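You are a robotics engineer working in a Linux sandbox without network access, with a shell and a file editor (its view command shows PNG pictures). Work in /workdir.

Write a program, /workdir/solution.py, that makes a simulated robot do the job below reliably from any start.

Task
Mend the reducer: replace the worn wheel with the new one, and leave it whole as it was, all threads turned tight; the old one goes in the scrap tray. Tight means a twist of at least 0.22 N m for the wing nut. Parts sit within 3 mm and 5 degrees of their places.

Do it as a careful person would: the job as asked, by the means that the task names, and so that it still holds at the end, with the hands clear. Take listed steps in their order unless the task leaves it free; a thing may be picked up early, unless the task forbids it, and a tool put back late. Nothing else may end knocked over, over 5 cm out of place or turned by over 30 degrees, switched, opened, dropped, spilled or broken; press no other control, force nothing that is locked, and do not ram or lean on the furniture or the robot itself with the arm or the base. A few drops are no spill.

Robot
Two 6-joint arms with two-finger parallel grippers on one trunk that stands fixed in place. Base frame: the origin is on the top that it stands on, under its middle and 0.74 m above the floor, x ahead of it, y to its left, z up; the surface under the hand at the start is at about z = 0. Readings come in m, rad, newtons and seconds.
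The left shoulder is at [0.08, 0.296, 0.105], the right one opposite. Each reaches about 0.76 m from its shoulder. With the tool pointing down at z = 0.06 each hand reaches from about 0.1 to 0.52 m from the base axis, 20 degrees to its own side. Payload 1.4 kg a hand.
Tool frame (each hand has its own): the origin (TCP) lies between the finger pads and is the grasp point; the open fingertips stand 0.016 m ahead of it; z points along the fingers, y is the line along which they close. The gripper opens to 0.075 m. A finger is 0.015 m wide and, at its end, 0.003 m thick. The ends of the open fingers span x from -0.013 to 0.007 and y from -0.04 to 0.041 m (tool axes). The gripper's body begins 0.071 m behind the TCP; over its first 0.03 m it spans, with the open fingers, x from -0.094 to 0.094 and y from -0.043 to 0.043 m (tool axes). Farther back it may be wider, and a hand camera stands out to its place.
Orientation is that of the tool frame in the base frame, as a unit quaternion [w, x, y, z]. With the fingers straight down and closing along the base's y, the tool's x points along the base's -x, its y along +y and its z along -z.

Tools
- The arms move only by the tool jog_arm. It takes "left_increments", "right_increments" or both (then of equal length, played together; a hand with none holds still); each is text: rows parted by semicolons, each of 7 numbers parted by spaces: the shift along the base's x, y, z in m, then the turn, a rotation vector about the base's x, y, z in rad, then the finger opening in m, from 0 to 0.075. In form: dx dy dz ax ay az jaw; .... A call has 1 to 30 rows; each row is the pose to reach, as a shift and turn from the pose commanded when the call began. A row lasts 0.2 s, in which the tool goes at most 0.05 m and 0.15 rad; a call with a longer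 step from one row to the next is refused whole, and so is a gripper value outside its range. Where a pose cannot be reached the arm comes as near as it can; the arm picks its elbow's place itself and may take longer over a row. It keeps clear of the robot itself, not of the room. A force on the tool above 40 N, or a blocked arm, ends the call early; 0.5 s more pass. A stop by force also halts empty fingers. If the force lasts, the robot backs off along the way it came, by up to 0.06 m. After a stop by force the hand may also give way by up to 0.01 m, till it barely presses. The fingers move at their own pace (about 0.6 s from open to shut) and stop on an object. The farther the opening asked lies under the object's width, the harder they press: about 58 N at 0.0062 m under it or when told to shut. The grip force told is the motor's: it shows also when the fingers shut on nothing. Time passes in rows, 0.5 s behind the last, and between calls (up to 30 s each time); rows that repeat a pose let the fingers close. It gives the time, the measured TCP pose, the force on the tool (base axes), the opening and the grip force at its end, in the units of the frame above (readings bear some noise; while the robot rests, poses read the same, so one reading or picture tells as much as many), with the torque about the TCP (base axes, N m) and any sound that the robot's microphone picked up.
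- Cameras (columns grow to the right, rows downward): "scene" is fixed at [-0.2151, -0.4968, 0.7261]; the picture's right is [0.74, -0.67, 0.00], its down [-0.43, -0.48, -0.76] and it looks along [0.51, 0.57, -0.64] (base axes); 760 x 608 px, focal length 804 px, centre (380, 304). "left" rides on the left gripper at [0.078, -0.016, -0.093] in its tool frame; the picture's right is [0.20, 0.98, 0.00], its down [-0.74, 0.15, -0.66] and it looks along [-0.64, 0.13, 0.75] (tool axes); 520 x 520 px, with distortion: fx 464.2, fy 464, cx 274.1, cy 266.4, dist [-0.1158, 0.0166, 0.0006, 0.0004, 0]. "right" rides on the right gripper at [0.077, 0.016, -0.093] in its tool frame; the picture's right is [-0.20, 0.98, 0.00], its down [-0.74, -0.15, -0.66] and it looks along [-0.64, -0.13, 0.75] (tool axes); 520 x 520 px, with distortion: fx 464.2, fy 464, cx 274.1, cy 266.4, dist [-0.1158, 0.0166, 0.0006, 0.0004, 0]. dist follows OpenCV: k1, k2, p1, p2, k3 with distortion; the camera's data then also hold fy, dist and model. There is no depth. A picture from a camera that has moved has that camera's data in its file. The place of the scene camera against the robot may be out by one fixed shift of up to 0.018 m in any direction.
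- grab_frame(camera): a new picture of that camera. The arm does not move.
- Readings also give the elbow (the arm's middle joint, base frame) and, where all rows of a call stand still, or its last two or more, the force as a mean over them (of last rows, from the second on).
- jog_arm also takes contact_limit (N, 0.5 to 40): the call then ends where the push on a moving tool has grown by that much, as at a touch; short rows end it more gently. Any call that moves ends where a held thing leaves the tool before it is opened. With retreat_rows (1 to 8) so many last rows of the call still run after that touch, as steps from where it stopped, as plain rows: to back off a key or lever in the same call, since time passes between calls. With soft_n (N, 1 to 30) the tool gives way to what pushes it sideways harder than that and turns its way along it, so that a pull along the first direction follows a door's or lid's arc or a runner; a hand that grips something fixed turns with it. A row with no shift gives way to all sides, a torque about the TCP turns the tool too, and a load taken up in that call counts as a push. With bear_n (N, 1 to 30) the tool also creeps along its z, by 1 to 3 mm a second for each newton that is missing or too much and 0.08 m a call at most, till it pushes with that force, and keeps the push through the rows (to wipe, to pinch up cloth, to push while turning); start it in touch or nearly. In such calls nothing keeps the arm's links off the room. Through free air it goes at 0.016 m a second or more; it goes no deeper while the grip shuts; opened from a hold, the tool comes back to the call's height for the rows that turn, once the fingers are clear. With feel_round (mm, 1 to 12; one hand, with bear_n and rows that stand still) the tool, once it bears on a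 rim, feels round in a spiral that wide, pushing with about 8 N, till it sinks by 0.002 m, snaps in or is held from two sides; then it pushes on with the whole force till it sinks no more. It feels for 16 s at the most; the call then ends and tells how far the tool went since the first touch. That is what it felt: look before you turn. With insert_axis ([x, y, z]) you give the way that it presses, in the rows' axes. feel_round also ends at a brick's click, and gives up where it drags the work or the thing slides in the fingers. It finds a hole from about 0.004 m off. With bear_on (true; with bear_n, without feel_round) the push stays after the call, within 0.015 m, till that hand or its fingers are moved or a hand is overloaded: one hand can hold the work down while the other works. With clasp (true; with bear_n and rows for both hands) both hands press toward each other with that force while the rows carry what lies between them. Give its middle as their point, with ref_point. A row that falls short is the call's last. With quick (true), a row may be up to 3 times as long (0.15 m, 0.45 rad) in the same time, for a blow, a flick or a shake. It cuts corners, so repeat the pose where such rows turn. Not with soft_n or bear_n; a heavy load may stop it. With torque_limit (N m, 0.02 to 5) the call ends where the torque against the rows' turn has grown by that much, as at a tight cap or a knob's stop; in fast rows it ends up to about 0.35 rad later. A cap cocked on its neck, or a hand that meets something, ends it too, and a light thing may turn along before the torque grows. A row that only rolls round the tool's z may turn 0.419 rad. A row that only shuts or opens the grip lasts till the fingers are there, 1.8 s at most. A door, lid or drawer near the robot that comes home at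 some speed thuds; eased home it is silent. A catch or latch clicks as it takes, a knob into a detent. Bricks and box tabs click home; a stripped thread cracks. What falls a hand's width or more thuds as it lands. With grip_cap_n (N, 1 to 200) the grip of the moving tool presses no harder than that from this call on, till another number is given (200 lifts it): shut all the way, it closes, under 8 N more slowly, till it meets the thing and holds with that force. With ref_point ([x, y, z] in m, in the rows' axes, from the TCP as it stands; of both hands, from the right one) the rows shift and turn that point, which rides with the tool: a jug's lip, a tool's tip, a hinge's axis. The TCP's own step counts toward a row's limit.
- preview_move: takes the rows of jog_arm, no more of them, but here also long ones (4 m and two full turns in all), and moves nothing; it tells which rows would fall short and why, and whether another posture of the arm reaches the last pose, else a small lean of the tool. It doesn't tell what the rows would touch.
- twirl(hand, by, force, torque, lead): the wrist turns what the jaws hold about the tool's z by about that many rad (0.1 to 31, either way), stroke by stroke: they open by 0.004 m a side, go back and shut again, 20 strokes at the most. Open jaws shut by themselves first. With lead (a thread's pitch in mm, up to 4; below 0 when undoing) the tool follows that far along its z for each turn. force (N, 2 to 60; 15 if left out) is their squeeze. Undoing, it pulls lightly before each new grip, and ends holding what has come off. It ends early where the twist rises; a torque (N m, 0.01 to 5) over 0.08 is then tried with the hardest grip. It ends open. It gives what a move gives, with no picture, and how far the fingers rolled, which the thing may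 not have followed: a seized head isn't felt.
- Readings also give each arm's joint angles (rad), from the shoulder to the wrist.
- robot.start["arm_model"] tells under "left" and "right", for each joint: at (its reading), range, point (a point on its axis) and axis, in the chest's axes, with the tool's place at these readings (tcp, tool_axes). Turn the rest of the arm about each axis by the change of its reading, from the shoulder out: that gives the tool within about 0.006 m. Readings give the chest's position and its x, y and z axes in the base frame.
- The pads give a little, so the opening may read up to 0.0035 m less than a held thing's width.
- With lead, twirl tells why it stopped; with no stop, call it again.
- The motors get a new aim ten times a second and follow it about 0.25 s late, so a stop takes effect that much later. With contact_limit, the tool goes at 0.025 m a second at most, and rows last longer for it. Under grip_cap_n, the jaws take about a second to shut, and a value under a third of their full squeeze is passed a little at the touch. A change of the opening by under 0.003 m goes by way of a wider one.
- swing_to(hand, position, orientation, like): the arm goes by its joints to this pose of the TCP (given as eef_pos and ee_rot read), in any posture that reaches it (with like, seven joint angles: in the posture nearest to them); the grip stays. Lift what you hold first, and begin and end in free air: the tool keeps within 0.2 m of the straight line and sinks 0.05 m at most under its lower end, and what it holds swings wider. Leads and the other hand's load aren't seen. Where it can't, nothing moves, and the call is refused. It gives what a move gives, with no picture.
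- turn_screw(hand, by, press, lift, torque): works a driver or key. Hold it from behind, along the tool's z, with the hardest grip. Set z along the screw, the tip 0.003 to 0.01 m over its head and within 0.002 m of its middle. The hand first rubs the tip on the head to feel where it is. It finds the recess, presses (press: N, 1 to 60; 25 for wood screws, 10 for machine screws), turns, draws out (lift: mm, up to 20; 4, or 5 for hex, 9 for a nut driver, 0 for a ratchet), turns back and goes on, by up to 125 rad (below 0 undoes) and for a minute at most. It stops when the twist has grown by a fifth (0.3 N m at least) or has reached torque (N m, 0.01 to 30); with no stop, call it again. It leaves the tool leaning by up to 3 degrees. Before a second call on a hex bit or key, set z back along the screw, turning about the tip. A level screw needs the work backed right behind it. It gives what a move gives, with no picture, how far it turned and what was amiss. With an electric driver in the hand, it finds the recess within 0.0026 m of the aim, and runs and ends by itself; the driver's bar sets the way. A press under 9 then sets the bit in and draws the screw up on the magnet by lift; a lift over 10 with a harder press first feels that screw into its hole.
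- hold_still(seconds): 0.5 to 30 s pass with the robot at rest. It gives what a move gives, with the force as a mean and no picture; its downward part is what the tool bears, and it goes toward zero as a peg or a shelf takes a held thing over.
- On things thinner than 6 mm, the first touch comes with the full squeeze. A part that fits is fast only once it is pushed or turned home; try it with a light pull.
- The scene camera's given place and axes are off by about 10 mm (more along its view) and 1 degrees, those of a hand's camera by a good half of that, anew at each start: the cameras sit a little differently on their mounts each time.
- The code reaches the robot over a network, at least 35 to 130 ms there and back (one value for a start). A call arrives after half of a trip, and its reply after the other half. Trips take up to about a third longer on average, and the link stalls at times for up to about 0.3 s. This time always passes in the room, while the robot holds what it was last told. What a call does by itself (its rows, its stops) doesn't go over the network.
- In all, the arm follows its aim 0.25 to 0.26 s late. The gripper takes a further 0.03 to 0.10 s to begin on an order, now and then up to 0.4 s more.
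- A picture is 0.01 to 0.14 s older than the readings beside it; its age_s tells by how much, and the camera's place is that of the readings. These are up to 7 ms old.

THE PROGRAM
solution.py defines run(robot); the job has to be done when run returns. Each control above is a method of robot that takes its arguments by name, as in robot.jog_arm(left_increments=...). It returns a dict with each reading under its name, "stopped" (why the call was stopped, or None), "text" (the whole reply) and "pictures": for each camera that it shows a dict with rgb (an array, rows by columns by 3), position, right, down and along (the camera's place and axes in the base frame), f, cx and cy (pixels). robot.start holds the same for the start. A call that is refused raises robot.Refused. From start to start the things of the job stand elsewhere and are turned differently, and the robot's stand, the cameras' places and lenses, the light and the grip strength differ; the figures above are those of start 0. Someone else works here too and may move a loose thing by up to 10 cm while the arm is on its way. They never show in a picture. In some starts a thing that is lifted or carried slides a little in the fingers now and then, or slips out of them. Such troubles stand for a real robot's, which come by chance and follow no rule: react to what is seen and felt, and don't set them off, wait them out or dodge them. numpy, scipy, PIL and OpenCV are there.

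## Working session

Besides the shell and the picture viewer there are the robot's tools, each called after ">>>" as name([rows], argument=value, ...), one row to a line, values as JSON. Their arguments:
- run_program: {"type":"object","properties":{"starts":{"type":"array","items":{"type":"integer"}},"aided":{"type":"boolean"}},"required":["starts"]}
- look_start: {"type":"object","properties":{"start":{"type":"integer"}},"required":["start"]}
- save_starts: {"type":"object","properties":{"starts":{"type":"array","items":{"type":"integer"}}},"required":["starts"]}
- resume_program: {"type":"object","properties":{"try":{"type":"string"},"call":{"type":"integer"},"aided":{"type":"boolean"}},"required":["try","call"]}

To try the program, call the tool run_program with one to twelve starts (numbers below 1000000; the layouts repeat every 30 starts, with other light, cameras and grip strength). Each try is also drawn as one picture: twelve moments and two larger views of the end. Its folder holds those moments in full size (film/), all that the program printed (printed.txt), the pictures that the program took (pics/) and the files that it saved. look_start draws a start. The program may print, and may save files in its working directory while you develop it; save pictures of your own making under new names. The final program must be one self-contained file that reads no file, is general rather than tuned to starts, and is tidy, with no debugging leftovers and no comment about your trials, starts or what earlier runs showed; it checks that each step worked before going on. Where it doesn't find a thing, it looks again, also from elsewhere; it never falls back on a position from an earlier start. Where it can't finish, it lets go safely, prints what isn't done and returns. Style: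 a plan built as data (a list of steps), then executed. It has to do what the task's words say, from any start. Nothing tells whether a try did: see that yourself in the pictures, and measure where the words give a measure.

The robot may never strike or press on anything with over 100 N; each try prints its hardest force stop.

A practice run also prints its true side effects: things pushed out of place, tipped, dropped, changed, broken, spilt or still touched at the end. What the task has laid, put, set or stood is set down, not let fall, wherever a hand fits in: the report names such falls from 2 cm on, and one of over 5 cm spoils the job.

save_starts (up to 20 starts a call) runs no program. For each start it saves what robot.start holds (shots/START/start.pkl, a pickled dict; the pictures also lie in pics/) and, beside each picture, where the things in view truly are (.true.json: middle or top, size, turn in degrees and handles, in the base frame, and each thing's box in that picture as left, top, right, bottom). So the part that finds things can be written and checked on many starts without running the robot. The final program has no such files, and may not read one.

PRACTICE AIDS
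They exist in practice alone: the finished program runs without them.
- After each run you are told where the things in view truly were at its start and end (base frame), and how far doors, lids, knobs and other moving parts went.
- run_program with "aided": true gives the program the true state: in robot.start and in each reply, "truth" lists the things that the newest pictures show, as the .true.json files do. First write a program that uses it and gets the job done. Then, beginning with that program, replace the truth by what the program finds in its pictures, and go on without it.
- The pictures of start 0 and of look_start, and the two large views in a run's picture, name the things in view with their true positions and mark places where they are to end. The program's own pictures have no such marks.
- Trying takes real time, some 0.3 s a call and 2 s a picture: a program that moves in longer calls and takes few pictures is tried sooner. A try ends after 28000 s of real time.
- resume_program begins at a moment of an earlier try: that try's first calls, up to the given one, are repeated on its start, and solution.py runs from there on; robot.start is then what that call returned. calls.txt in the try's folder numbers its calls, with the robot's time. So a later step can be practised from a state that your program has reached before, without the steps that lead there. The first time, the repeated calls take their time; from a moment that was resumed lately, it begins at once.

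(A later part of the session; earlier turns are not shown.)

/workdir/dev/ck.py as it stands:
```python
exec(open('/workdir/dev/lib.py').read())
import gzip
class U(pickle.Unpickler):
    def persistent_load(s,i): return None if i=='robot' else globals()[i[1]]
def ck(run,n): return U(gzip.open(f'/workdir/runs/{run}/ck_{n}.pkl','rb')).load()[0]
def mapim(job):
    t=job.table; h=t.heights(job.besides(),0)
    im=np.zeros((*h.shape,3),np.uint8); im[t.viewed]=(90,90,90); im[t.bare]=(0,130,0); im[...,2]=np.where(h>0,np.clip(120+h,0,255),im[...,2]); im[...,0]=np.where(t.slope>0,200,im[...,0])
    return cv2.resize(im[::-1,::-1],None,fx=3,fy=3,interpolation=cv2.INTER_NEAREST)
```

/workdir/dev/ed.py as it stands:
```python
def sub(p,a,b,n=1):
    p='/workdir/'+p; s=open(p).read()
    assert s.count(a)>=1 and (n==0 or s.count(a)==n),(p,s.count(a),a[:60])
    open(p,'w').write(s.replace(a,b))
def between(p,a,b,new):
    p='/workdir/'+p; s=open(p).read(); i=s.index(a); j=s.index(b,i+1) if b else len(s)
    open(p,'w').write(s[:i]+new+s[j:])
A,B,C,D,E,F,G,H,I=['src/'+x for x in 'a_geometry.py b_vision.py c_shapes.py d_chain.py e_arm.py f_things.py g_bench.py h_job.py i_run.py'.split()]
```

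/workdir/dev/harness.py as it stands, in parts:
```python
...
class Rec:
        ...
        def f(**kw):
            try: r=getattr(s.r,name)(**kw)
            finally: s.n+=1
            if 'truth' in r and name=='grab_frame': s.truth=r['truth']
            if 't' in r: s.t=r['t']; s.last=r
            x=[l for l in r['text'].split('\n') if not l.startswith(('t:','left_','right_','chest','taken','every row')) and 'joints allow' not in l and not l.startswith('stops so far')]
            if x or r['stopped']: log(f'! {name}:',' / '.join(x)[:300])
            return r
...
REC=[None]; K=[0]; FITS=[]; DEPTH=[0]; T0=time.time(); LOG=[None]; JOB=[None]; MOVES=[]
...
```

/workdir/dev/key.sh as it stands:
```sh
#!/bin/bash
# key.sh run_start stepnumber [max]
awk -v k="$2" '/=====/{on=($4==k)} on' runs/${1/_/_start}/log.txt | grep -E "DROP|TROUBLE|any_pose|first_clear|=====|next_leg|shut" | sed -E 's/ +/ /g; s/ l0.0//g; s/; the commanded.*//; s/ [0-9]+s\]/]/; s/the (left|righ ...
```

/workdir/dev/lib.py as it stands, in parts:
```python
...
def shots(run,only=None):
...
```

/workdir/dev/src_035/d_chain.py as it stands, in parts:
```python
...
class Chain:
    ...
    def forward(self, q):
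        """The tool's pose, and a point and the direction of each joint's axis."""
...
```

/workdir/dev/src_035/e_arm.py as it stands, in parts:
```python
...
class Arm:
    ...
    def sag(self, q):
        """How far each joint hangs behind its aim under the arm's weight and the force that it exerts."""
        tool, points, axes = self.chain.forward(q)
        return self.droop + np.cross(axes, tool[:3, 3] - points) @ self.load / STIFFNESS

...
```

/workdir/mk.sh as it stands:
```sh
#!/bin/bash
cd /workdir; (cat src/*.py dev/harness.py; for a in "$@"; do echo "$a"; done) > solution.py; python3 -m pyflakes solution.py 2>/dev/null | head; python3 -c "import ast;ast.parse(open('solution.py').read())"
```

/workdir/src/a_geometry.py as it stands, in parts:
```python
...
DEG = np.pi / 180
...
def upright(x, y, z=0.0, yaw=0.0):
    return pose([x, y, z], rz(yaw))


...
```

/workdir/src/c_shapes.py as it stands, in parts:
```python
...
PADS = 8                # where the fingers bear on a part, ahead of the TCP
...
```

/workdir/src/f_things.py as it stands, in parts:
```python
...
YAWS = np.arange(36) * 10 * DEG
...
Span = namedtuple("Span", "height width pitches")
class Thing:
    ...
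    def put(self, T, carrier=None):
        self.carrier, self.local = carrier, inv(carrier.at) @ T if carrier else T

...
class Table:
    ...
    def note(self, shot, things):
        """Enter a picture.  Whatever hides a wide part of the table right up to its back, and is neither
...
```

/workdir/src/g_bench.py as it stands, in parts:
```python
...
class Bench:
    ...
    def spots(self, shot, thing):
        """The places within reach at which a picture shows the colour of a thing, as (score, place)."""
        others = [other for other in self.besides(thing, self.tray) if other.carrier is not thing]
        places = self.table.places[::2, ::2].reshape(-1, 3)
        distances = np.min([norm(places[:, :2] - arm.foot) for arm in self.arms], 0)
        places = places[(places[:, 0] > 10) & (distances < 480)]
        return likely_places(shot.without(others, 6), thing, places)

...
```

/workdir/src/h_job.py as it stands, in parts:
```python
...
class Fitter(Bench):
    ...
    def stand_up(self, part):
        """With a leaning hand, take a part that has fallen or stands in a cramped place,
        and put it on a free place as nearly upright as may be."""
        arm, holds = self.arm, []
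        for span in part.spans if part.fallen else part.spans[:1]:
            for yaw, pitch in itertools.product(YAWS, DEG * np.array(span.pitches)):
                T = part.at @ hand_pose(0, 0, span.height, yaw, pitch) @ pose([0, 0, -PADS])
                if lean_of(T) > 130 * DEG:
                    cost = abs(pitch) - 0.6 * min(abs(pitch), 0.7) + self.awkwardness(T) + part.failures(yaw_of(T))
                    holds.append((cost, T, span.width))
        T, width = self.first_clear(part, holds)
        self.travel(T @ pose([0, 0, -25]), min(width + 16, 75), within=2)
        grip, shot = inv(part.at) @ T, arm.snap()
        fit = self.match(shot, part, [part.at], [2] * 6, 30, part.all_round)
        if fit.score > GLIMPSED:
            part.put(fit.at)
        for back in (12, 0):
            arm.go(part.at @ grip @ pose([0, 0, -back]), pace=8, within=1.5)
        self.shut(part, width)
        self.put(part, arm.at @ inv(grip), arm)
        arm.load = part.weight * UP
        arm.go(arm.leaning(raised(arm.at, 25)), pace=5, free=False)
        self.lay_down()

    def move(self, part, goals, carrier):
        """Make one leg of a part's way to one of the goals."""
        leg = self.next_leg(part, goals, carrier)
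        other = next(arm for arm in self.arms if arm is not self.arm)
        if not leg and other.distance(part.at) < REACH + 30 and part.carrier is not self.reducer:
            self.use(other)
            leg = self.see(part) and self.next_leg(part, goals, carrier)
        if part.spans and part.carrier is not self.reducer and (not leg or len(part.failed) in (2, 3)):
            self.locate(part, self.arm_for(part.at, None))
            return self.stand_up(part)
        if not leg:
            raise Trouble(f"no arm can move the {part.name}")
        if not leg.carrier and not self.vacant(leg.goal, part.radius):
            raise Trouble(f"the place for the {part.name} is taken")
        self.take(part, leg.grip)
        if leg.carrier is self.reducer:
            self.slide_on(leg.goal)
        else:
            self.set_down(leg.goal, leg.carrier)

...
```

```bash
cd /workdir && cat > /tmp/t.py <<'E'
exec(open('/workdir/dev/ck.py').read())
import re
run='041_start319'
n=max(int(f.split('_')[-1][:-4]) for f in glob.glob(f'runs/{run}/ck_*'))
j=ck(run,n)
for k,s in shots(run,range(395,423)).items():
    sp=j.spots(s,j.spacer)
    print(k,s.side,[(round(a,2),p[:2]) for a,p in sp])
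print(j.arms[0].chain.range)
E
python3 /tmp/t.py; sed -n 133,268p src/b_vision.py
```

```text
395 left [(np.float64(0.39), array([248., 256.])), (np.float64(0.1), array([400., 400.])), (np.float64(0.1), array([400., 248.]))]
397 left [(np.float64(0.36), array([248., 256.])), (np.float64(0.09), array([400., 200.])), (np.float64(0.08), array([400., 144.]))]
399 left [(np.float64(0.38), array([248., 256.])), (np.float64(0.1), array([408., 184.])), (np.float64(0.09), array([400., 320.]))]
402 right [(np.float64(0.2), array([ 272., -120.])), (np.float64(0.16), array([400., -16.])), (np.float64(0.11), array([ 240., -176.]))]
404 right [(np.float64(0.2), array([384.,  -8.])), (np.float64(0.13), array([384.,  48.])), (np.float64(0.13), array([ 264., -112.]))]
406 right [(np.float64(0.32), array([ 440., -168.])), (np.float64(0.27), array([ 240., -200.])), (np.float64(0.27), array([ 280., -128.]))]
408 right [(np.float64(0.19), array([ 272., -120.])), (np.float64(0.18), array([392.,  -8.])), (np.float64(0.15), array([ 240., -160.]))]
410 right [(np.float64(0.08), array([ 240., -520.]))]
412 right []
414 right [(np.float64(0.24), array([ 376., -288.])), (np.float64(0.2), array([ 240., -248.])), (np.float64(0.18), array([ 312., -272.]))]
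416 right [(np.float64(0.32), array([ 320., -272.])), (np.float64(0.26), array([ 320., -120.])), (np.float64(0.25), array([ 408., -144.]))]
418 right [(np.float64(0.36), array([ 248., -160.])), (np.float64(0.34), array([400.,  -8.])), (np.float64(0.27), array([ 288., -112.]))]
420 right [(np.float64(0.32), array([ 248., -144.])), (np.float64(0.28), array([ 288., -112.])), (np.float64(0.25), array([ 80., 304.]))]
422 right [(np.float64(0.24), array([ 280., -112.])), (np.float64(0.21), array([ 240., -160.])), (np.float64(0.19), array([392.,   0.]))]
[[-2.58  3.02]
 [-1.54  2.06]
 [ 0.03  3.05]
 [-1.54  1.54]
 [ 0.03  3.11]
 [-2.06  2.06]]
        """Which points have one of the bodies between themselves and the eye."""
        hidden = np.zeros(len(points), bool)
        for walls in self.walls:
            height = points @ walls[:, :3].T + walls[:, 3] + 0.25
            rate = (eye - points) @ walls[:, :3].T
            reach = -height / np.where(np.abs(rate) < 1e-9, 1e-9, rate)
            enter = np.where(rate < 0, reach, 0).max(1, initial=0)
            hidden |= enter < np.where(rate >= 0, reach, 1).min(1, initial=1)
        return hidden

    def outline(self, eye):
        """Points and directions of the edges that can be seen from the eye."""
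        rows = self.edges[np.sum((eye - self.edges[:, :3]) * self.edges[:, 6:], 1) >= 0]
        return rows[~self.hides(rows[:, :3], eye)]


def traced(shot, shape, T, others=()):
    """Visible edge points of a shape at pose T (camera's axes), their pixels and normals.
    others: (shape, pose in the camera's axes) of things that may hide it."""
    rows = shape.outline(inv(T)[:3, 3])
    seen = apply(T, rows[:, :3])
    pixels = shot.project(seen)
    keep = shot.shows(pixels) & (seen[:, 2] > 10)
    for other, place in others:
        keep &= ~other.hides(apply(inv(place), seen), inv(place)[:3, 3])
    rows, pixels = rows[keep], pixels[keep]
    along = unit(shot.project(apply(T, rows[:, :3] + 0.1 * rows[:, 3:6])) - pixels)
    return rows, pixels, np.c_[-along[:, 1], along[:, 0]]


def nearest_edges(shot, pixels, normals, reach):
    """Offset along each normal to the likeliest colour edge, and a weight for its strength."""
    offsets = np.arange(-reach - 1.5, reach + 1.6, 0.5)
    colours = sample(shot.rgb, pixels[:, None] + offsets[:, None] * normals[:, None])
    slope = norm(colours[:, 4:] - colours[:, :-4]) / 2
    light = (colours[:, 3:-3].mean(2) + 40) / 120
    before, middle, after = slope[:, :-2], slope[:, 1:-1], slope[:, 2:]
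    strength = np.where((middle >= before) & (middle > after), np.maximum(middle / light - 2.0, 0), 0)
    strength = strength / (strength + 8)
    places = offsets[3:-3] + 0.25 * (after - before) / np.maximum(2 * middle - before - after, 1e-3)
    best = np.argmax(strength * np.exp(-(offsets[3:-3] / reach) ** 2), 1)
    index = np.arange(len(pixels))
    return np.clip(places[index, best], -reach, reach), strength[index, best]


class Fit:
    """Parameters that lay the edges of shapes on the edges in pictures.

    sights(x) lists (shot, shape, pose in that camera's axes, hiding things).
    The parameters start at zero, with the standard deviations `spread`.
    """

    def __init__(self, sights, spread, reaches=(8, 5, 3, 2, 2), start=None):
        spread = np.asarray(spread, float)
        x = np.zeros(len(spread)) if start is None else np.asarray(start) / spread
        self.score = self.count = 0
        self.information = np.zeros((len(x), len(x)))
        for reach in reaches:
            moved = [sights((x + 1e-3 * e) * spread) for e in np.eye(len(x))]
            found = []
            for k, (shot, shape, T, others) in enumerate(sights(x * spread)):
                rows, pixels, normals = traced(shot, shape, T, others)
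                if len(rows):
                    rates = [np.sum((shot.project(apply(m[k][2], rows[:, :3])) - pixels) * normals, 1) / 1e-3
                             for m in moved]
                    found.append(np.c_[(*nearest_edges(shot, pixels, normals, reach), *rates)])
            if not found:
                self.score = self.count = 0
                break
            found = np.vstack(found)
            offset, strength, J = found[:, 0], found[:, 1], found[:, 2:]
            step = np.zeros(len(x))
            for width in (1.0, 0.7, 0.5, 0.4, 0.4):
                weight = strength / (1 + ((offset - J @ step) / (width * reach)) ** 2) ** 2
                H = J.T @ (J * weight[:, None]) * 2 / reach
                step = np.linalg.solve(H + np.eye(len(x)), J.T @ (weight * offset) * 2 / reach - x)
            x = x + step
            self.count = len(offset)
            self.score = np.mean(np.minimum(2 * strength, 1) * np.exp(-((offset - J @ step) / 1.2) ** 2))
            self.information = H / np.outer(spread, spread)
        self.x = x * spread


def slide(shot, pixel_sets, reach):
    """Slide outlines (pixels, normals) over the picture, by up to `reach` pixels.
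    Gives (score, index of the outline, shift) for each, the best first."""
    if not hasattr(shot, "responses"):
        small = cv2.resize(shot.rgb, None, fx=0.5, fy=0.5, interpolation=cv2.INTER_AREA)
        dx, dy = (cv2.Sobel(small, cv2.CV_32F, *order) / 8 for order in ((1, 0), (0, 1)))
        light = (small.mean(2) + 40) / 120
        whole = np.sum(dx * dx + dy * dy, 2)
        strength = whole / (whole + (9 * light) ** 2) * shot.clear[::2, ::2][:len(small), :small.shape[1]]
        shot.responses = []
        for a in np.arange(12) * np.pi / 12:
            share = np.sum((dx * np.cos(a) + dy * np.sin(a)) ** 2, 2) / (whole + 1e-6)
            spread = cv2.dilate((strength * share ** 6).astype(np.float32), np.ones((2, 2)))
            shot.responses.append(cv2.GaussianBlur(spread, (0, 0), 0.9))
    half, results = int(reach / 2), []
    padded = [np.pad(r, half + 1) for r in shot.responses]
    most = max(len(pixels) for pixels, _ in pixel_sets)
    for index, (pixels, normals) in enumerate(pixel_sets):
        total = np.zeros((2 * half + 1, 2 * half + 1), np.float32)
        bins = np.round(np.arctan2(normals[:, 1], normals[:, 0]) * 12 / np.pi).astype(int) % 12
        for (u, v), b in zip(np.round(pixels / 2 + 0.25).astype(int) + 1, bins):
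            total += padded[b][v:v + 2 * half + 1, u:u + 2 * half + 1]
        v, u = np.unravel_index(np.argmax(total), total.shape)
        results.append((total[v, u] / max(len(pixels), 0.7 * most, 1), index, 2.0 * np.array([u - half, v - half])))
    return sorted(results, key=lambda result: -result[0])


def swung(shot, T, centre, shift):
    """Pose T (camera's axes) turned about the camera so that `centre` moves by `shift` pixels."""
    before = apply(T, centre)
    flat = cv2.undistortPoints((shot.project(before) + shift).reshape(1, 1, 2), shot.K, shot.dist)
    return pose(R=rot(np.cross(unit(before), unit(np.r_[flat[0, 0], 1])))) @ T


def refined(views, shape, T, spread, axes=np.eye(3), reaches=(6, 4, 3, 2, 2)):
    """The fit of a shape that stands near T; its pose is the fit's `at`.
    views: pictures, each with the things that may hide the shape in it.
    spread: the likely shifts (mm) and turns (degrees) in the given axes."""
    def placed(x):
        return frame @ nudged(np.eye(4), x) @ inv(frame) @ T
    frame = pose(apply(T, shape.edges[:, :3].mean(0)), axes)
    fit = Fit(lambda x: [(shot, shape, inv(shot.camera) @ placed(x), others) for shot, others in views],
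              np.multiply(spread, [1, 1, 1, DEG, DEG, DEG]), reaches)
    fit.at = placed(fit.x)
    fit.score *= min(1, fit.count / 30)
    return fit


def likely_poses(shot, shape, guesses, others, reach, count=3):
    """The best of some guessed poses, each shifted on its level by up to `reach` pixels."""
    outlines = [traced(shot, shape, inv(shot.camera) @ T, others)[1:] for T in guesses]
    for _, k, shift in slide(shot, outlines, reach)[:count]:
        middle = apply(guesses[k], shape.edges[:, :3].mean(0))
```

```bash
cd /workdir && python3 - <<'E'
exec(open('/workdir/dev/ed.py').read())
sub(H,'''        for span in part.spans if part.fallen else part.spans[:1]:
            for yaw, pitch in itertools.product(YAWS, DEG * np.array(span.pitches)):''',
'''        for span in part.spans if part.fallen else [Span(part.hold - PADS + 1.5, part.width, range(-60, 36, 5))]:
            for yaw, pitch in itertools.product(YAWS if part.fallen else part.grips, DEG * np.array(span.pitches)):''')
sub(H,'if part.spans and part.carrier is not self.reducer and (not leg','if part.carrier is not self.reducer and (not leg')
sub(G,'(distances < 480)]','(distances > 100) & (distances < 480)]')
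E
cat > dev/late.py <<'E'
_load=load
def load(run,n):
    job,k=_load(run,n)
    for a in job.arms:
        a.note(REC[0].start); a.aim,a.aim_known,a.jaw=a.chain.forward(a.q+a.sag(a.q))[0],False,min(a.width,75)
    for name,p in globals().get('AT',{}).items(): job.put(next(t for t in job.things if t.name==name),upright(*p,0))
    return job,k
E
grep -h "=====" runs/041_start32[2567]/log.txt | grep -E "= 1[35] " ; grep -h "===== 11" runs/041_start324/log.txt; ./mk.sh "RESUME=('041_start326',$(grep -h '===== 13' runs/041_start326/log.txt | sed -E 's/\[([0-9]+).*/\1/'))" "UNTIL=14"
```

```text
[426 583s] ===== 13 put on the first wing nut
[534 728s] ===== 15 put on the second wing nut
[455 627s] ===== 13 put on the first wing nut
[408 571s] ===== 13 put on the first wing nut
[402 556s] ===== 13 put on the first wing nut
[321 474s] ===== 11 fit the spacer
```

>>> resume_program(try="041_start326", call=408, aided=true)

```text
start 326: the program ran to its end; ended at 617 s after 57 calls; force stops 0; side effects: none; picture: runs/042_start326/film.png
truly, at the start (base frame, m): keyed shaft middle [0.22, 0.15, 0.047], turned -180.0 degrees; new wheel middle [0.201, -0.011, 0.016], turned -89.0 degrees; side cover middle [0.22, 0.15, 0.061], turned -90.0 degrees; wing nut middle [0.18, 0.19, 0.069], turned -90.0 degrees; wing nut middle [0.26, 0.11, 0.069], turned -90.0 degrees; scrap tray top [0.259, -0.21, 0.004], turned -63.0 degrees; scrap tray middle [0.259, -0.21, 0.018], turned -63.0 degrees; reducer housing middle [0.227, 0.14, 0.036], turned -90.0 degrees; leaflet middle [0.483, 0.147, 0.133], turned -80.0 degrees
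truly, at the end (base frame, m): keyed shaft middle [0.22, 0.15, 0.047], turned -180.0 degrees; side cover middle [0.22, 0.15, 0.061], turned -90.0 degrees; wing nut middle [0.18, 0.19, 0.075], turned 140.0 degrees; worn wheel middle [0.255, -0.212, 0.02], turned 87.0 degrees; scrap tray top [0.259, -0.21, 0.004], turned -63.0 degrees; reducer housing middle [0.227, 0.141, 0.036], turned -90.0 degrees; scrap tray middle [0.259, -0.21, 0.018], turned -63.0 degrees; leaflet middle [0.483, 0.147, 0.133], turned -80.0 degrees
end: call 465, 617 s (real 829)
```

```bash
cd /workdir && dev/key.sh 042_326 13; ./mk.sh "RESUME=('041_start327',402)" "UNTIL=14" "AT={'first wing nut':(233,228)}" "$(cat dev/late.py)"
```

```text
[408] ===== 13 put on the first wing nut
[424] next_leg first wing nut [249.6 260.4 -0.2] y-21.0
[427] first_clear hand [249.1 260.1 17.4] y-21.0 w 12.7 cost 0.00 of best 0.00 part tilt 0
[432] shut left hand [249.6 259.7 17.2] y-21.1 l0.3 w 12.8 calls 1 first wing nut [249.6 260.1 -0.1] y-20.9 l0.2
[434] first_clear hand [112. 48. 17.8] y-80.0 w 12.7 cost 0.00 of best 0.00 part tilt 0
[446] next_leg cost 0.0 grip 0 goal [178.6 193.2 58. ] y-39.9 reducer first wing nut [110.1 48. -0.1] y-79.7
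[453] shut left hand [109.2 48.4 16.3] y-80.1 l0.2 w 12.8 calls 1 first wing nut [109.1 47.5 0.4] y-80.0
```

>>> resume_program(try="041_start327", call=424, aided=true)

```text
start 327: the program ran to its end; ended at 639 s after 141 calls; force stops 0; side effects: none; picture: runs/043_start327/film.png
truly, at the start (base frame, m): keyed shaft middle [0.22, 0.15, 0.047], turned -180.0 degrees; new wheel middle [0.19, 0.298, 0.016], turned 60.0 degrees; side cover middle [0.22, 0.15, 0.061], turned -90.0 degrees; wing nut middle [0.18, 0.19, 0.069], turned -90.0 degrees; wing nut middle [0.26, 0.11, 0.069], turned -90.0 degrees; scrap tray top [0.311, -0.212, 0.004], turned -53.0 degrees; scrap tray middle [0.311, -0.212, 0.018], turned -53.0 degrees; leaflet middle [0.545, 0.107, 0.133], turned -91.0 degrees; reducer housing middle [0.227, 0.14, 0.036], turned -90.0 degrees
truly, at the end (base frame, m): keyed shaft middle [0.22, 0.15, 0.047], turned -180.0 degrees; side cover middle [0.22, 0.15, 0.061], turned -90.0 degrees; wing nut middle [0.228, 0.227, 0.011], turned 159.0 degrees; worn wheel middle [0.309, -0.214, 0.02], turned 77.0 degrees; scrap tray top [0.311, -0.212, 0.004], turned -53.0 degrees; scrap tray middle [0.311, -0.212, 0.018], turned -53.0 degrees; reducer housing middle [0.227, 0.141, 0.036], turned -90.0 degrees; leaflet middle [0.545, 0.107, 0.133], turned -91.0 degrees
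put on the first wing nut: the hand has no room for the first wing nut
put on the first wing nut: the hand has no room for the first wing nut
put on the first wing nut: the hand has no room for the first wing nut
put on the first wing nut: the hand has no room for the first wing nut
put on the first wing nut: the hand has no room for the first wing nut
put on the first wing nut: the hand has no room for the first wing nut
put on the first wing nut: the hand has no room for the first wing nut
GAVE UP
end: call 543, 639 s (real 953)
```

```bash
cd /workdir && dev/key.sh 043_327 13
```

```text
[402] ===== 13 put on the first wing nut
[418] next_leg first wing nut [233.5 227.6 -0.1] y-20.9
[420] !!!! TROUBLE the hand has no room for the first wing nut
[438] next_leg first wing nut [233.2 227.3 -0.8] y-20.9
[440] !!!! TROUBLE the hand has no room for the first wing nut
[458] next_leg first wing nut [233.2 227.1 0.2] y-20.9
[460] !!!! TROUBLE the hand has no room for the first wing nut
[478] next_leg first wing nut [233.2 227.6 -0.2] y-20.8
[480] !!!! TROUBLE the hand has no room for the first wing nut
[498] next_leg first wing nut [233.3 227.1 -0.1] y-20.9
[500] !!!! TROUBLE the hand has no room for the first wing nut
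[518] next_leg first wing nut [233.5 227.2 -0.5] y-20.6
[520] !!!! TROUBLE the hand has no room for the first wing nut
[538] next_leg first wing nut [233.5 227.5 -0.5] y-20.6
[540] !!!! TROUBLE the hand has no room for the first wing nut
```

```bash
cd /workdir && cat src/*.py > solution.py && python3 -c "import ast;ast.parse(open('solution.py').read())" && awk 'length>120' solution.py | wc -l && cp -r src dev/src_044 && cp solution.py dev/final_044.py
```

```text
0
```

>>> run_program(starts=[360,361,362,363,364,365,366,367,368,369,370,371])

```text
start 360: the program ran to its end; ended at 797 s after 577 calls; force stops 0; side effects: none; picture: runs/044_start360/film.png
truly, at the start (base frame, m): keyed shaft middle [0.22, 0.15, 0.047], turned -180.0 degrees; new wheel middle [0.069, 0.161, 0.016], turned 97.0 degrees; side cover middle [0.22, 0.15, 0.061], turned -90.0 degrees; wing nut middle [0.18, 0.19, 0.069], turned -90.0 degrees; wing nut middle [0.26, 0.11, 0.069], turned -90.0 degrees; scrap tray top [0.194, -0.069, 0.004], turned 83.0 degrees; leaflet middle [0.49, 0.27, 0.133], turned -88.0 degrees; reducer housing middle [0.227, 0.14, 0.036], turned -90.0 degrees; scrap tray middle [0.194, -0.069, 0.018], turned 83.0 degrees
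truly, at the end (base frame, m): keyed shaft middle [0.219, 0.149, 0.047], turned -179.0 degrees; side cover middle [0.219, 0.149, 0.061], turned -89.0 degrees; wing nut middle [0.179, 0.189, 0.069], turned 89.0 degrees; wing nut middle [0.26, 0.11, 0.069], turned -91.0 degrees; worn wheel middle [0.195, -0.069, 0.02], turned 162.0 degrees; scrap tray top [0.194, -0.069, 0.004], turned 83.0 degrees; reducer housing middle [0.226, 0.14, 0.036], turned -89.0 degrees; leaflet middle [0.49, 0.27, 0.133], turned -88.0 degrees; scrap tray middle [0.194, -0.069, 0.018], turned 83.0 degrees
put on the first wing nut: the first wing nut does not come off
The reducer is mended.

start 361: the program ran to its end; ended at 873 s after 621 calls; force stops 0; side effects: none; picture: runs/044_start361/film.png
truly, at the start (base frame, m): keyed shaft middle [0.22, 0.05, 0.047], turned -180.0 degrees; new wheel middle [0.057, -0.101, 0.016], turned -148.0 degrees; side cover middle [0.22, 0.05, 0.061], turned -90.0 degrees; wing nut middle [0.18, 0.09, 0.069], turned -90.0 degrees; wing nut middle [0.26, 0.01, 0.069], turned -90.0 degrees; scrap tray top [0.203, -0.211, 0.004], turned -95.0 degrees; leaflet middle [0.518, 0.091, 0.133], turned -95.0 degrees; scrap tray middle [0.203, -0.211, 0.018], turned -95.0 degrees; reducer housing middle [0.227, 0.04, 0.036], turned -90.0 degrees
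truly, at the end (base frame, m): keyed shaft middle [0.22, 0.05, 0.047], turned -180.0 degrees; side cover middle [0.22, 0.049, 0.061], turned -90.0 degrees; wing nut middle [0.18, 0.09, 0.069], turned 76.0 degrees; wing nut middle [0.26, 0.01, 0.069], turned 95.0 degrees; worn wheel middle [0.206, -0.21, 0.02], turned 84.0 degrees; scrap tray middle [0.203, -0.211, 0.018], turned -95.0 degrees; reducer housing middle [0.227, 0.04, 0.036], turned -90.0 degrees; leaflet middle [0.518, 0.091, 0.133], turned -95.0 degrees
The reducer is mended.

start 362: the program ran to its end; ended at 811 s after 550 calls; force stops 0; side effects: none; picture: runs/044_start362/film.png
truly, at the start (base frame, m): keyed shaft middle [0.22, 0.15, 0.047], turned -180.0 degrees; new wheel middle [0.108, -0.02, 0.016], turned -165.0 degrees; side cover middle [0.22, 0.15, 0.061], turned -90.0 degrees; wing nut middle [0.18, 0.19, 0.069], turned -90.0 degrees; wing nut middle [0.26, 0.11, 0.069], turned -90.0 degrees; scrap tray top [0.281, -0.206, 0.004], turned -91.0 degrees; scrap tray middle [0.281, -0.206, 0.018], turned -91.0 degrees; reducer housing middle [0.227, 0.14, 0.036], turned -90.0 degrees; leaflet middle [0.432, 0.109, 0.133], turned -91.0 degrees
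truly, at the end (base frame, m): keyed shaft middle [0.22, 0.15, 0.047], turned -180.0 degrees; side cover middle [0.22, 0.15, 0.061], turned -90.0 degrees; wing nut middle [0.18, 0.19, 0.069], turned 94.0 degrees; wing nut middle [0.26, 0.11, 0.069], turned -82.0 degrees; worn wheel middle [0.283, -0.207, 0.02], turned 118.0 degrees; scrap tray top [0.281, -0.206, 0.004], turned -91.0 degrees; scrap tray middle [0.281, -0.206, 0.018], turned -91.0 degrees; reducer housing middle [0.227, 0.14, 0.036], turned -90.0 degrees; leaflet middle [0.432, 0.109, 0.133], turned -91.0 degrees
The reducer is mended.

start 363: the program ran to its end; ended at 837 s after 608 calls; force stops 0; side effects: none; picture: runs/044_start363/film.png
truly, at the start (base frame, m): keyed shaft middle [0.17, 0.15, 0.047], turned -180.0 degrees; new wheel middle [0.247, 0.01, 0.016], turned 159.0 degrees; side cover middle [0.17, 0.15, 0.061], turned -90.0 degrees; wing nut middle [0.13, 0.19, 0.069], turned -90.0 degrees; wing nut middle [0.21, 0.11, 0.069], turned -90.0 degrees; scrap tray top [0.225, -0.121, 0.004], turned -98.0 degrees; reducer housing middle [0.177, 0.14, 0.036], turned -90.0 degrees; leaflet middle [0.456, 0.088, 0.133], turned -87.0 degrees; scrap tray middle [0.225, -0.121, 0.018], turned -98.0 degrees
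truly, at the end (base frame, m): keyed shaft middle [0.172, 0.15, 0.047], turned -179.0 degrees; side cover middle [0.171, 0.151, 0.061], turned -90.0 degrees; wing nut middle [0.131, 0.19, 0.069], turned 76.0 degrees; wing nut middle [0.212, 0.111, 0.069], turned 87.0 degrees; worn wheel middle [0.225, -0.122, 0.02], turned 112.0 degrees; reducer housing middle [0.178, 0.141, 0.036], turned -90.0 degrees; scrap tray middle [0.225, -0.121, 0.018], turned -98.0 degrees; leaflet middle [0.456, 0.088, 0.133], turned -87.0 degrees
The reducer is mended.

start 364: the program ran to its end; ended at 730 s after 535 calls; force stops 0; side effects: none; picture: runs/044_start364/film.png
truly, at the start (base frame, m): keyed shaft middle [0.22, -0.15, 0.047], turned -180.0 degrees; new wheel middle [0.051, -0.132, 0.016], turned -146.0 degrees; side cover middle [0.22, -0.15, 0.061], turned -90.0 degrees; wing nut middle [0.18, -0.11, 0.069], turned -90.0 degrees; wing nut middle [0.26, -0.19, 0.069], turned -90.0 degrees; scrap tray top [0.114, -0.508, 0.004], turned -87.0 degrees; leaflet middle [0.462, -0.235, 0.133], turned -89.0 degrees; reducer housing middle [0.227, -0.16, 0.036], turned -90.0 degrees; scrap tray middle [0.114, -0.508, 0.018], turned -87.0 degrees
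truly, at the end (base frame, m): keyed shaft middle [0.22, -0.15, 0.047], turned 179.0 degrees; side cover middle [0.219, -0.15, 0.061], turned -90.0 degrees; wing nut middle [0.18, -0.11, 0.069], turned 14.0 degrees; wing nut middle [0.26, -0.19, 0.069], turned 162.0 degrees; worn wheel middle [0.113, -0.506, 0.02], turned 73.0 degrees; scrap tray top [0.114, -0.508, 0.004], turned -87.0 degrees; reducer housing middle [0.227, -0.16, 0.036], turned -90.0 degrees; scrap tray middle [0.114, -0.508, 0.018], turned -87.0 degrees; leaflet middle [0.462, -0.235, 0.133], turned -89.0 degrees
The reducer is mended.

start 365: the program ran to its end; ended at 820 s after 588 calls; force stops 0; side effects: none; picture: runs/044_start365/film.png
truly, at the start (base frame, m): keyed shaft middle [0.22, -0.05, 0.047], turned -180.0 degrees; new wheel middle [0.108, 0.109, 0.016], turned 20.0 degrees; side cover middle [0.22, -0.05, 0.061], turned -90.0 degrees; wing nut middle [0.18, -0.01, 0.069], turned -90.0 degrees; wing nut middle [0.26, -0.09, 0.069], turned -90.0 degrees; scrap tray top [0.256, -0.239, 0.004], turned -19.0 degrees; scrap tray middle [0.256, -0.239, 0.018], turned -19.0 degrees; reducer housing middle [0.227, -0.06, 0.036], turned -90.0 degrees; leaflet middle [0.512, -0.098, 0.133], turned -101.0 degrees
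truly, at the end (base frame, m): keyed shaft middle [0.22, -0.05, 0.047], turned 180.0 degrees; new wheel middle [0.22, -0.05, 0.034], turned 180.0 degrees; side cover middle [0.22, -0.05, 0.061], turned -90.0 degrees; wing nut middle [0.18, -0.01, 0.069], turned 22.0 degrees; wing nut middle [0.26, -0.09, 0.069], turned -2.0 degrees; worn wheel middle [0.255, -0.24, 0.02], turned 141.0 degrees; scrap tray top [0.256, -0.239, 0.004], turned -19.0 degrees; scrap tray middle [0.256, -0.239, 0.018], turned -19.0 degrees; reducer housing middle [0.227, -0.06, 0.036], turned -90.0 degrees; leaflet middle [0.512, -0.098, 0.133], turned -101.0 degrees
The reducer is mended.

start 366: the program ran to its end; ended at 859 s after 621 calls; force stops 0; side effects: none; picture: runs/044_start366/film.png
truly, at the start (base frame, m): keyed shaft middle [0.22, 0.05, 0.047], turned -180.0 degrees; new wheel middle [0.092, -0.121, 0.016], turned 174.0 degrees; side cover middle [0.22, 0.05, 0.061], turned -90.0 degrees; wing nut middle [0.18, 0.09, 0.069], turned -90.0 degrees; wing nut middle [0.26, 0.01, 0.069], turned -90.0 degrees; scrap tray top [0.221, -0.252, 0.004], turned -92.0 degrees; scrap tray middle [0.221, -0.252, 0.018], turned -92.0 degrees; leaflet middle [0.518, 0.033, 0.133], turned -85.0 degrees; reducer housing middle [0.227, 0.04, 0.036], turned -90.0 degrees
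truly, at the end (base frame, m): keyed shaft middle [0.22, 0.05, 0.047], turned -180.0 degrees; side cover middle [0.22, 0.05, 0.061], turned -90.0 degrees; wing nut middle [0.18, 0.09, 0.069], turned 75.0 degrees; wing nut middle [0.26, 0.01, 0.069], turned 81.0 degrees; worn wheel middle [0.22, -0.254, 0.02], turned 68.0 degrees; scrap tray top [0.221, -0.252, 0.004], turned -92.0 degrees; scrap tray middle [0.221, -0.252, 0.018], turned -92.0 degrees; reducer housing middle [0.227, 0.04, 0.036], turned -90.0 degrees; leaflet middle [0.518, 0.033, 0.133], turned -85.0 degrees
The reducer is mended.

start 367: the program ran to its end; ended at 736 s after 540 calls; force stops 0; side effects: none; picture: runs/044_start367/film.png
truly, at the start (base frame, m): keyed shaft middle [0.22, 0.15, 0.047], turned -180.0 degrees; new wheel middle [0.085, 0.09, 0.016], turned 47.0 degrees; side cover middle [0.22, 0.15, 0.061], turned -90.0 degrees; wing nut middle [0.18, 0.19, 0.069], turned -90.0 degrees; wing nut middle [0.26, 0.11, 0.069], turned -90.0 degrees; scrap tray top [0.203, -0.103, 0.004], turned -73.0 degrees; leaflet middle [0.473, 0.246, 0.133], turned -104.0 degrees; reducer housing middle [0.227, 0.14, 0.036], turned -90.0 degrees; scrap tray middle [0.203, -0.103, 0.018], turned -73.0 degrees
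truly, at the end (base frame, m): keyed shaft middle [0.22, 0.15, 0.047], turned 180.0 degrees; side cover middle [0.22, 0.15, 0.061], turned -90.0 degrees; wing nut middle [0.18, 0.19, 0.069], turned 94.0 degrees; wing nut middle [0.26, 0.11, 0.069], turned -78.0 degrees; worn wheel middle [0.202, -0.103, 0.02], turned 146.0 degrees; scrap tray top [0.203, -0.103, 0.004], turned -73.0 degrees; reducer housing middle [0.227, 0.141, 0.036], turned -90.0 degrees; leaflet middle [0.473, 0.246, 0.133], turned -104.0 degrees; scrap tray middle [0.203, -0.103, 0.018], turned -73.0 degrees
The reducer is mended.

start 368: the program ran to its end; ended at 703 s after 520 calls; force stops 0; side effects: none; picture: runs/044_start368/film.png
truly, at the start (base frame, m): keyed shaft middle [0.22, -0.15, 0.047], turned -180.0 degrees; new wheel middle [0.318, -0.002, 0.016], turned -90.0 degrees; side cover middle [0.22, -0.15, 0.061], turned -90.0 degrees; wing nut middle [0.18, -0.11, 0.069], turned -90.0 degrees; wing nut middle [0.26, -0.19, 0.069], turned -90.0 degrees; reducer housing middle [0.227, -0.16, 0.036], turned -90.0 degrees; leaflet middle [0.544, -0.083, 0.133], turned -93.0 degrees; scrap tray middle [0.189, -0.511, 0.018], turned -103.0 degrees
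truly, at the end (base frame, m): keyed shaft middle [0.22, -0.15, 0.047], turned 180.0 degrees; side cover middle [0.22, -0.15, 0.061], turned -90.0 degrees; wing nut middle [0.18, -0.11, 0.069], turned 18.0 degrees; wing nut middle [0.26, -0.19, 0.069], turned -13.0 degrees; worn wheel middle [0.187, -0.512, 0.02], turned 76.0 degrees; scrap tray top [0.189, -0.511, 0.004], turned -103.0 degrees; reducer housing middle [0.227, -0.16, 0.036], turned -90.0 degrees; scrap tray middle [0.189, -0.511, 0.018], turned -103.0 degrees; leaflet middle [0.544, -0.083, 0.133], turned -93.0 degrees
The reducer is mended.

start 369: the program ran to its end; ended at 788 s after 601 calls; force stops 0; side effects: none; picture: runs/044_start369/film.png
truly, at the start (base frame, m): keyed shaft middle [0.22, 0.15, 0.047], turned -180.0 degrees; new wheel middle [0.098, 0.16, 0.016], turned 131.0 degrees; side cover middle [0.22, 0.15, 0.061], turned -90.0 degrees; wing nut middle [0.18, 0.19, 0.069], turned -90.0 degrees; wing nut middle [0.26, 0.11, 0.069], turned -90.0 degrees; scrap tray top [0.177, -0.079, 0.004], turned 141.0 degrees; leaflet middle [0.503, 0.209, 0.133], turned -104.0 degrees; reducer housing middle [0.227, 0.14, 0.036], turned -90.0 degrees; scrap tray middle [0.177, -0.079, 0.018], turned 141.0 degrees
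truly, at the end (base frame, m): keyed shaft middle [0.22, 0.15, 0.047], turned 178.0 degrees; side cover middle [0.219, 0.15, 0.061], turned -90.0 degrees; wing nut middle [0.18, 0.19, 0.069], turned 97.0 degrees; wing nut middle [0.26, 0.11, 0.069], turned -86.0 degrees; worn wheel middle [0.177, -0.08, 0.02], turned 151.0 degrees; scrap tray top [0.177, -0.079, 0.004], turned 141.0 degrees; reducer housing middle [0.227, 0.14, 0.036], turned -90.0 degrees; scrap tray middle [0.177, -0.079, 0.018], turned 141.0 degrees; leaflet middle [0.503, 0.209, 0.133], turned -104.0 degrees
put the worn wheel in the scrap tray: the left arm was stopped: stopped in row 1 (left hand): the held thing left the tool; the commanded pose is now the measured one
The reducer is mended.

start 370: the program ran to its end; ended at 771 s after 557 calls; force stops 0; side effects: none; picture: runs/044_start370/film.png
truly, at the start (base frame, m): keyed shaft middle [0.22, 0.15, 0.047], turned -180.0 degrees; new wheel middle [0.199, 0.012, 0.016], turned 126.0 degrees; side cover middle [0.22, 0.15, 0.061], turned -90.0 degrees; wing nut middle [0.18, 0.19, 0.069], turned -90.0 degrees; wing nut middle [0.26, 0.11, 0.069], turned -90.0 degrees; scrap tray top [0.336, -0.199, 0.004], turned -123.0 degrees; scrap tray middle [0.336, -0.199, 0.018], turned -123.0 degrees; reducer housing middle [0.227, 0.14, 0.036], turned -90.0 degrees; leaflet middle [0.465, 0.17, 0.133], turned -100.0 degrees
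truly, at the end (base frame, m): keyed shaft middle [0.22, 0.15, 0.047], turned 180.0 degrees; side cover middle [0.22, 0.15, 0.061], turned -90.0 degrees; wing nut middle [0.18, 0.19, 0.069], turned 93.0 degrees; wing nut middle [0.26, 0.11, 0.069], turned -79.0 degrees; worn wheel middle [0.338, -0.201, 0.02], turned 57.0 degrees; scrap tray middle [0.336, -0.199, 0.018], turned -123.0 degrees; reducer housing middle [0.227, 0.14, 0.036], turned -90.0 degrees; leaflet middle [0.465, 0.17, 0.133], turned -100.0 degrees
The reducer is mended.

start 371: the program ran to its end; ended at 893 s after 653 calls; force stops 0; side effects: none; picture: runs/044_start371/film.png
truly, at the start (base frame, m): keyed shaft middle [0.17, 0.2, 0.047], turned -180.0 degrees; new wheel middle [0.141, 0.01, 0.016], turned -69.0 degrees; side cover middle [0.17, 0.2, 0.061], turned -90.0 degrees; wing nut middle [0.13, 0.24, 0.069], turned -90.0 degrees; wing nut middle [0.21, 0.16, 0.069], turned -90.0 degrees; scrap tray top [0.289, -0.135, 0.004], turned -74.0 degrees; leaflet middle [0.406, 0.234, 0.133], turned -100.0 degrees; reducer housing middle [0.177, 0.19, 0.036], turned -90.0 degrees; scrap tray middle [0.289, -0.135, 0.018], turned -74.0 degrees
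truly, at the end (base frame, m): keyed shaft middle [0.175, 0.201, 0.047], turned 178.0 degrees; side cover middle [0.175, 0.201, 0.061], turned -92.0 degrees; wing nut middle [0.136, 0.243, 0.069], turned 80.0 degrees; wing nut middle [0.214, 0.16, 0.069], turned 82.0 degrees; worn wheel middle [0.288, -0.132, 0.02], turned -93.0 degrees; scrap tray top [0.289, -0.135, 0.004], turned -74.0 degrees; reducer housing middle [0.181, 0.192, 0.036], turned -92.0 degrees; leaflet middle [0.406, 0.234, 0.133], turned -100.0 degrees; scrap tray middle [0.289, -0.135, 0.018], turned -74.0 degrees
The reducer is mended.
```

View /workdir/runs/044_start371/film.png

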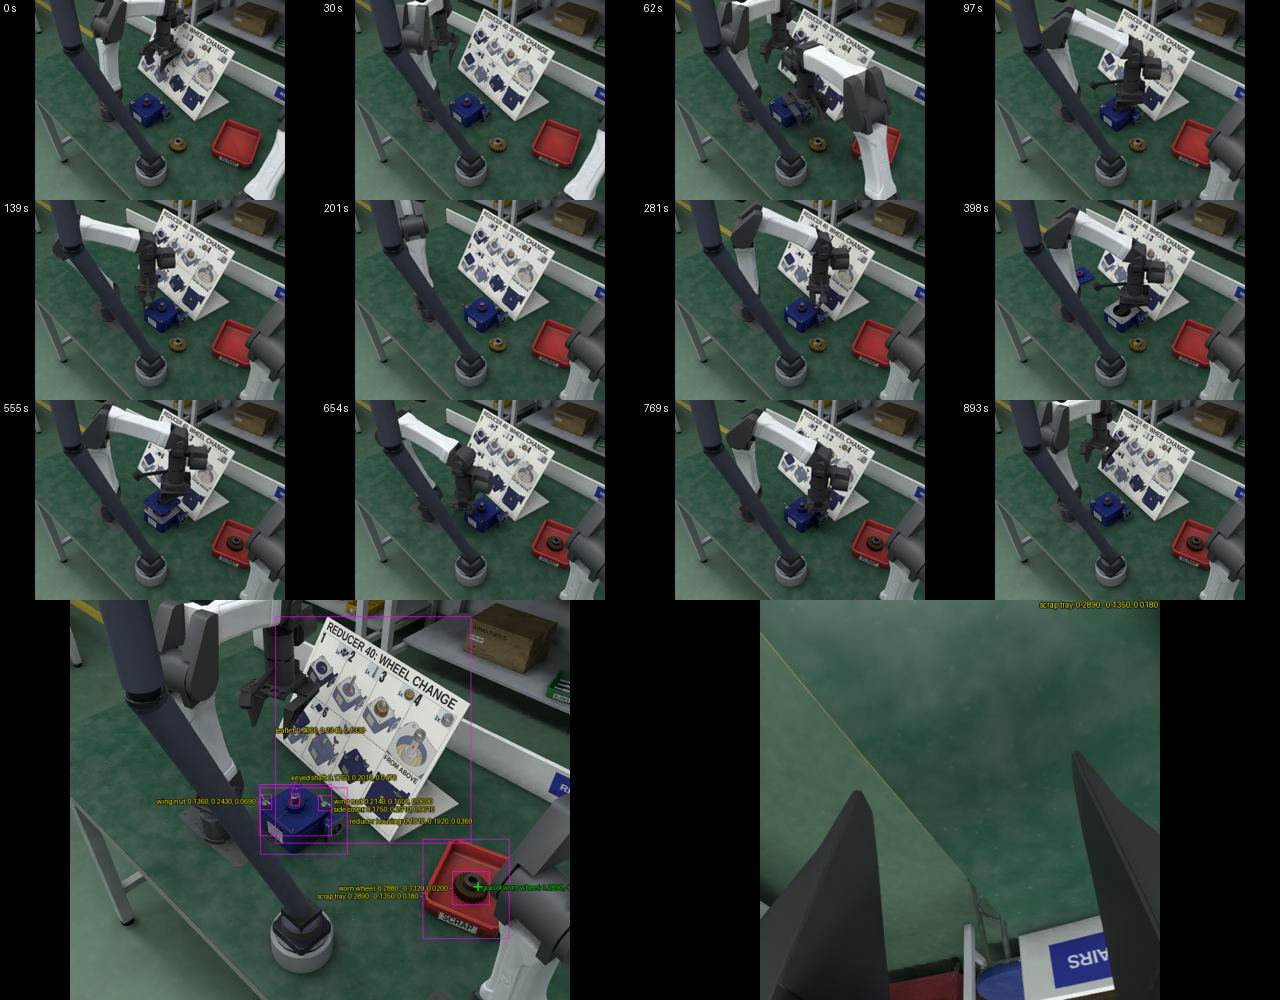

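```bash
cd /workdir && ./mk.sh
```

```text
(no output)
```

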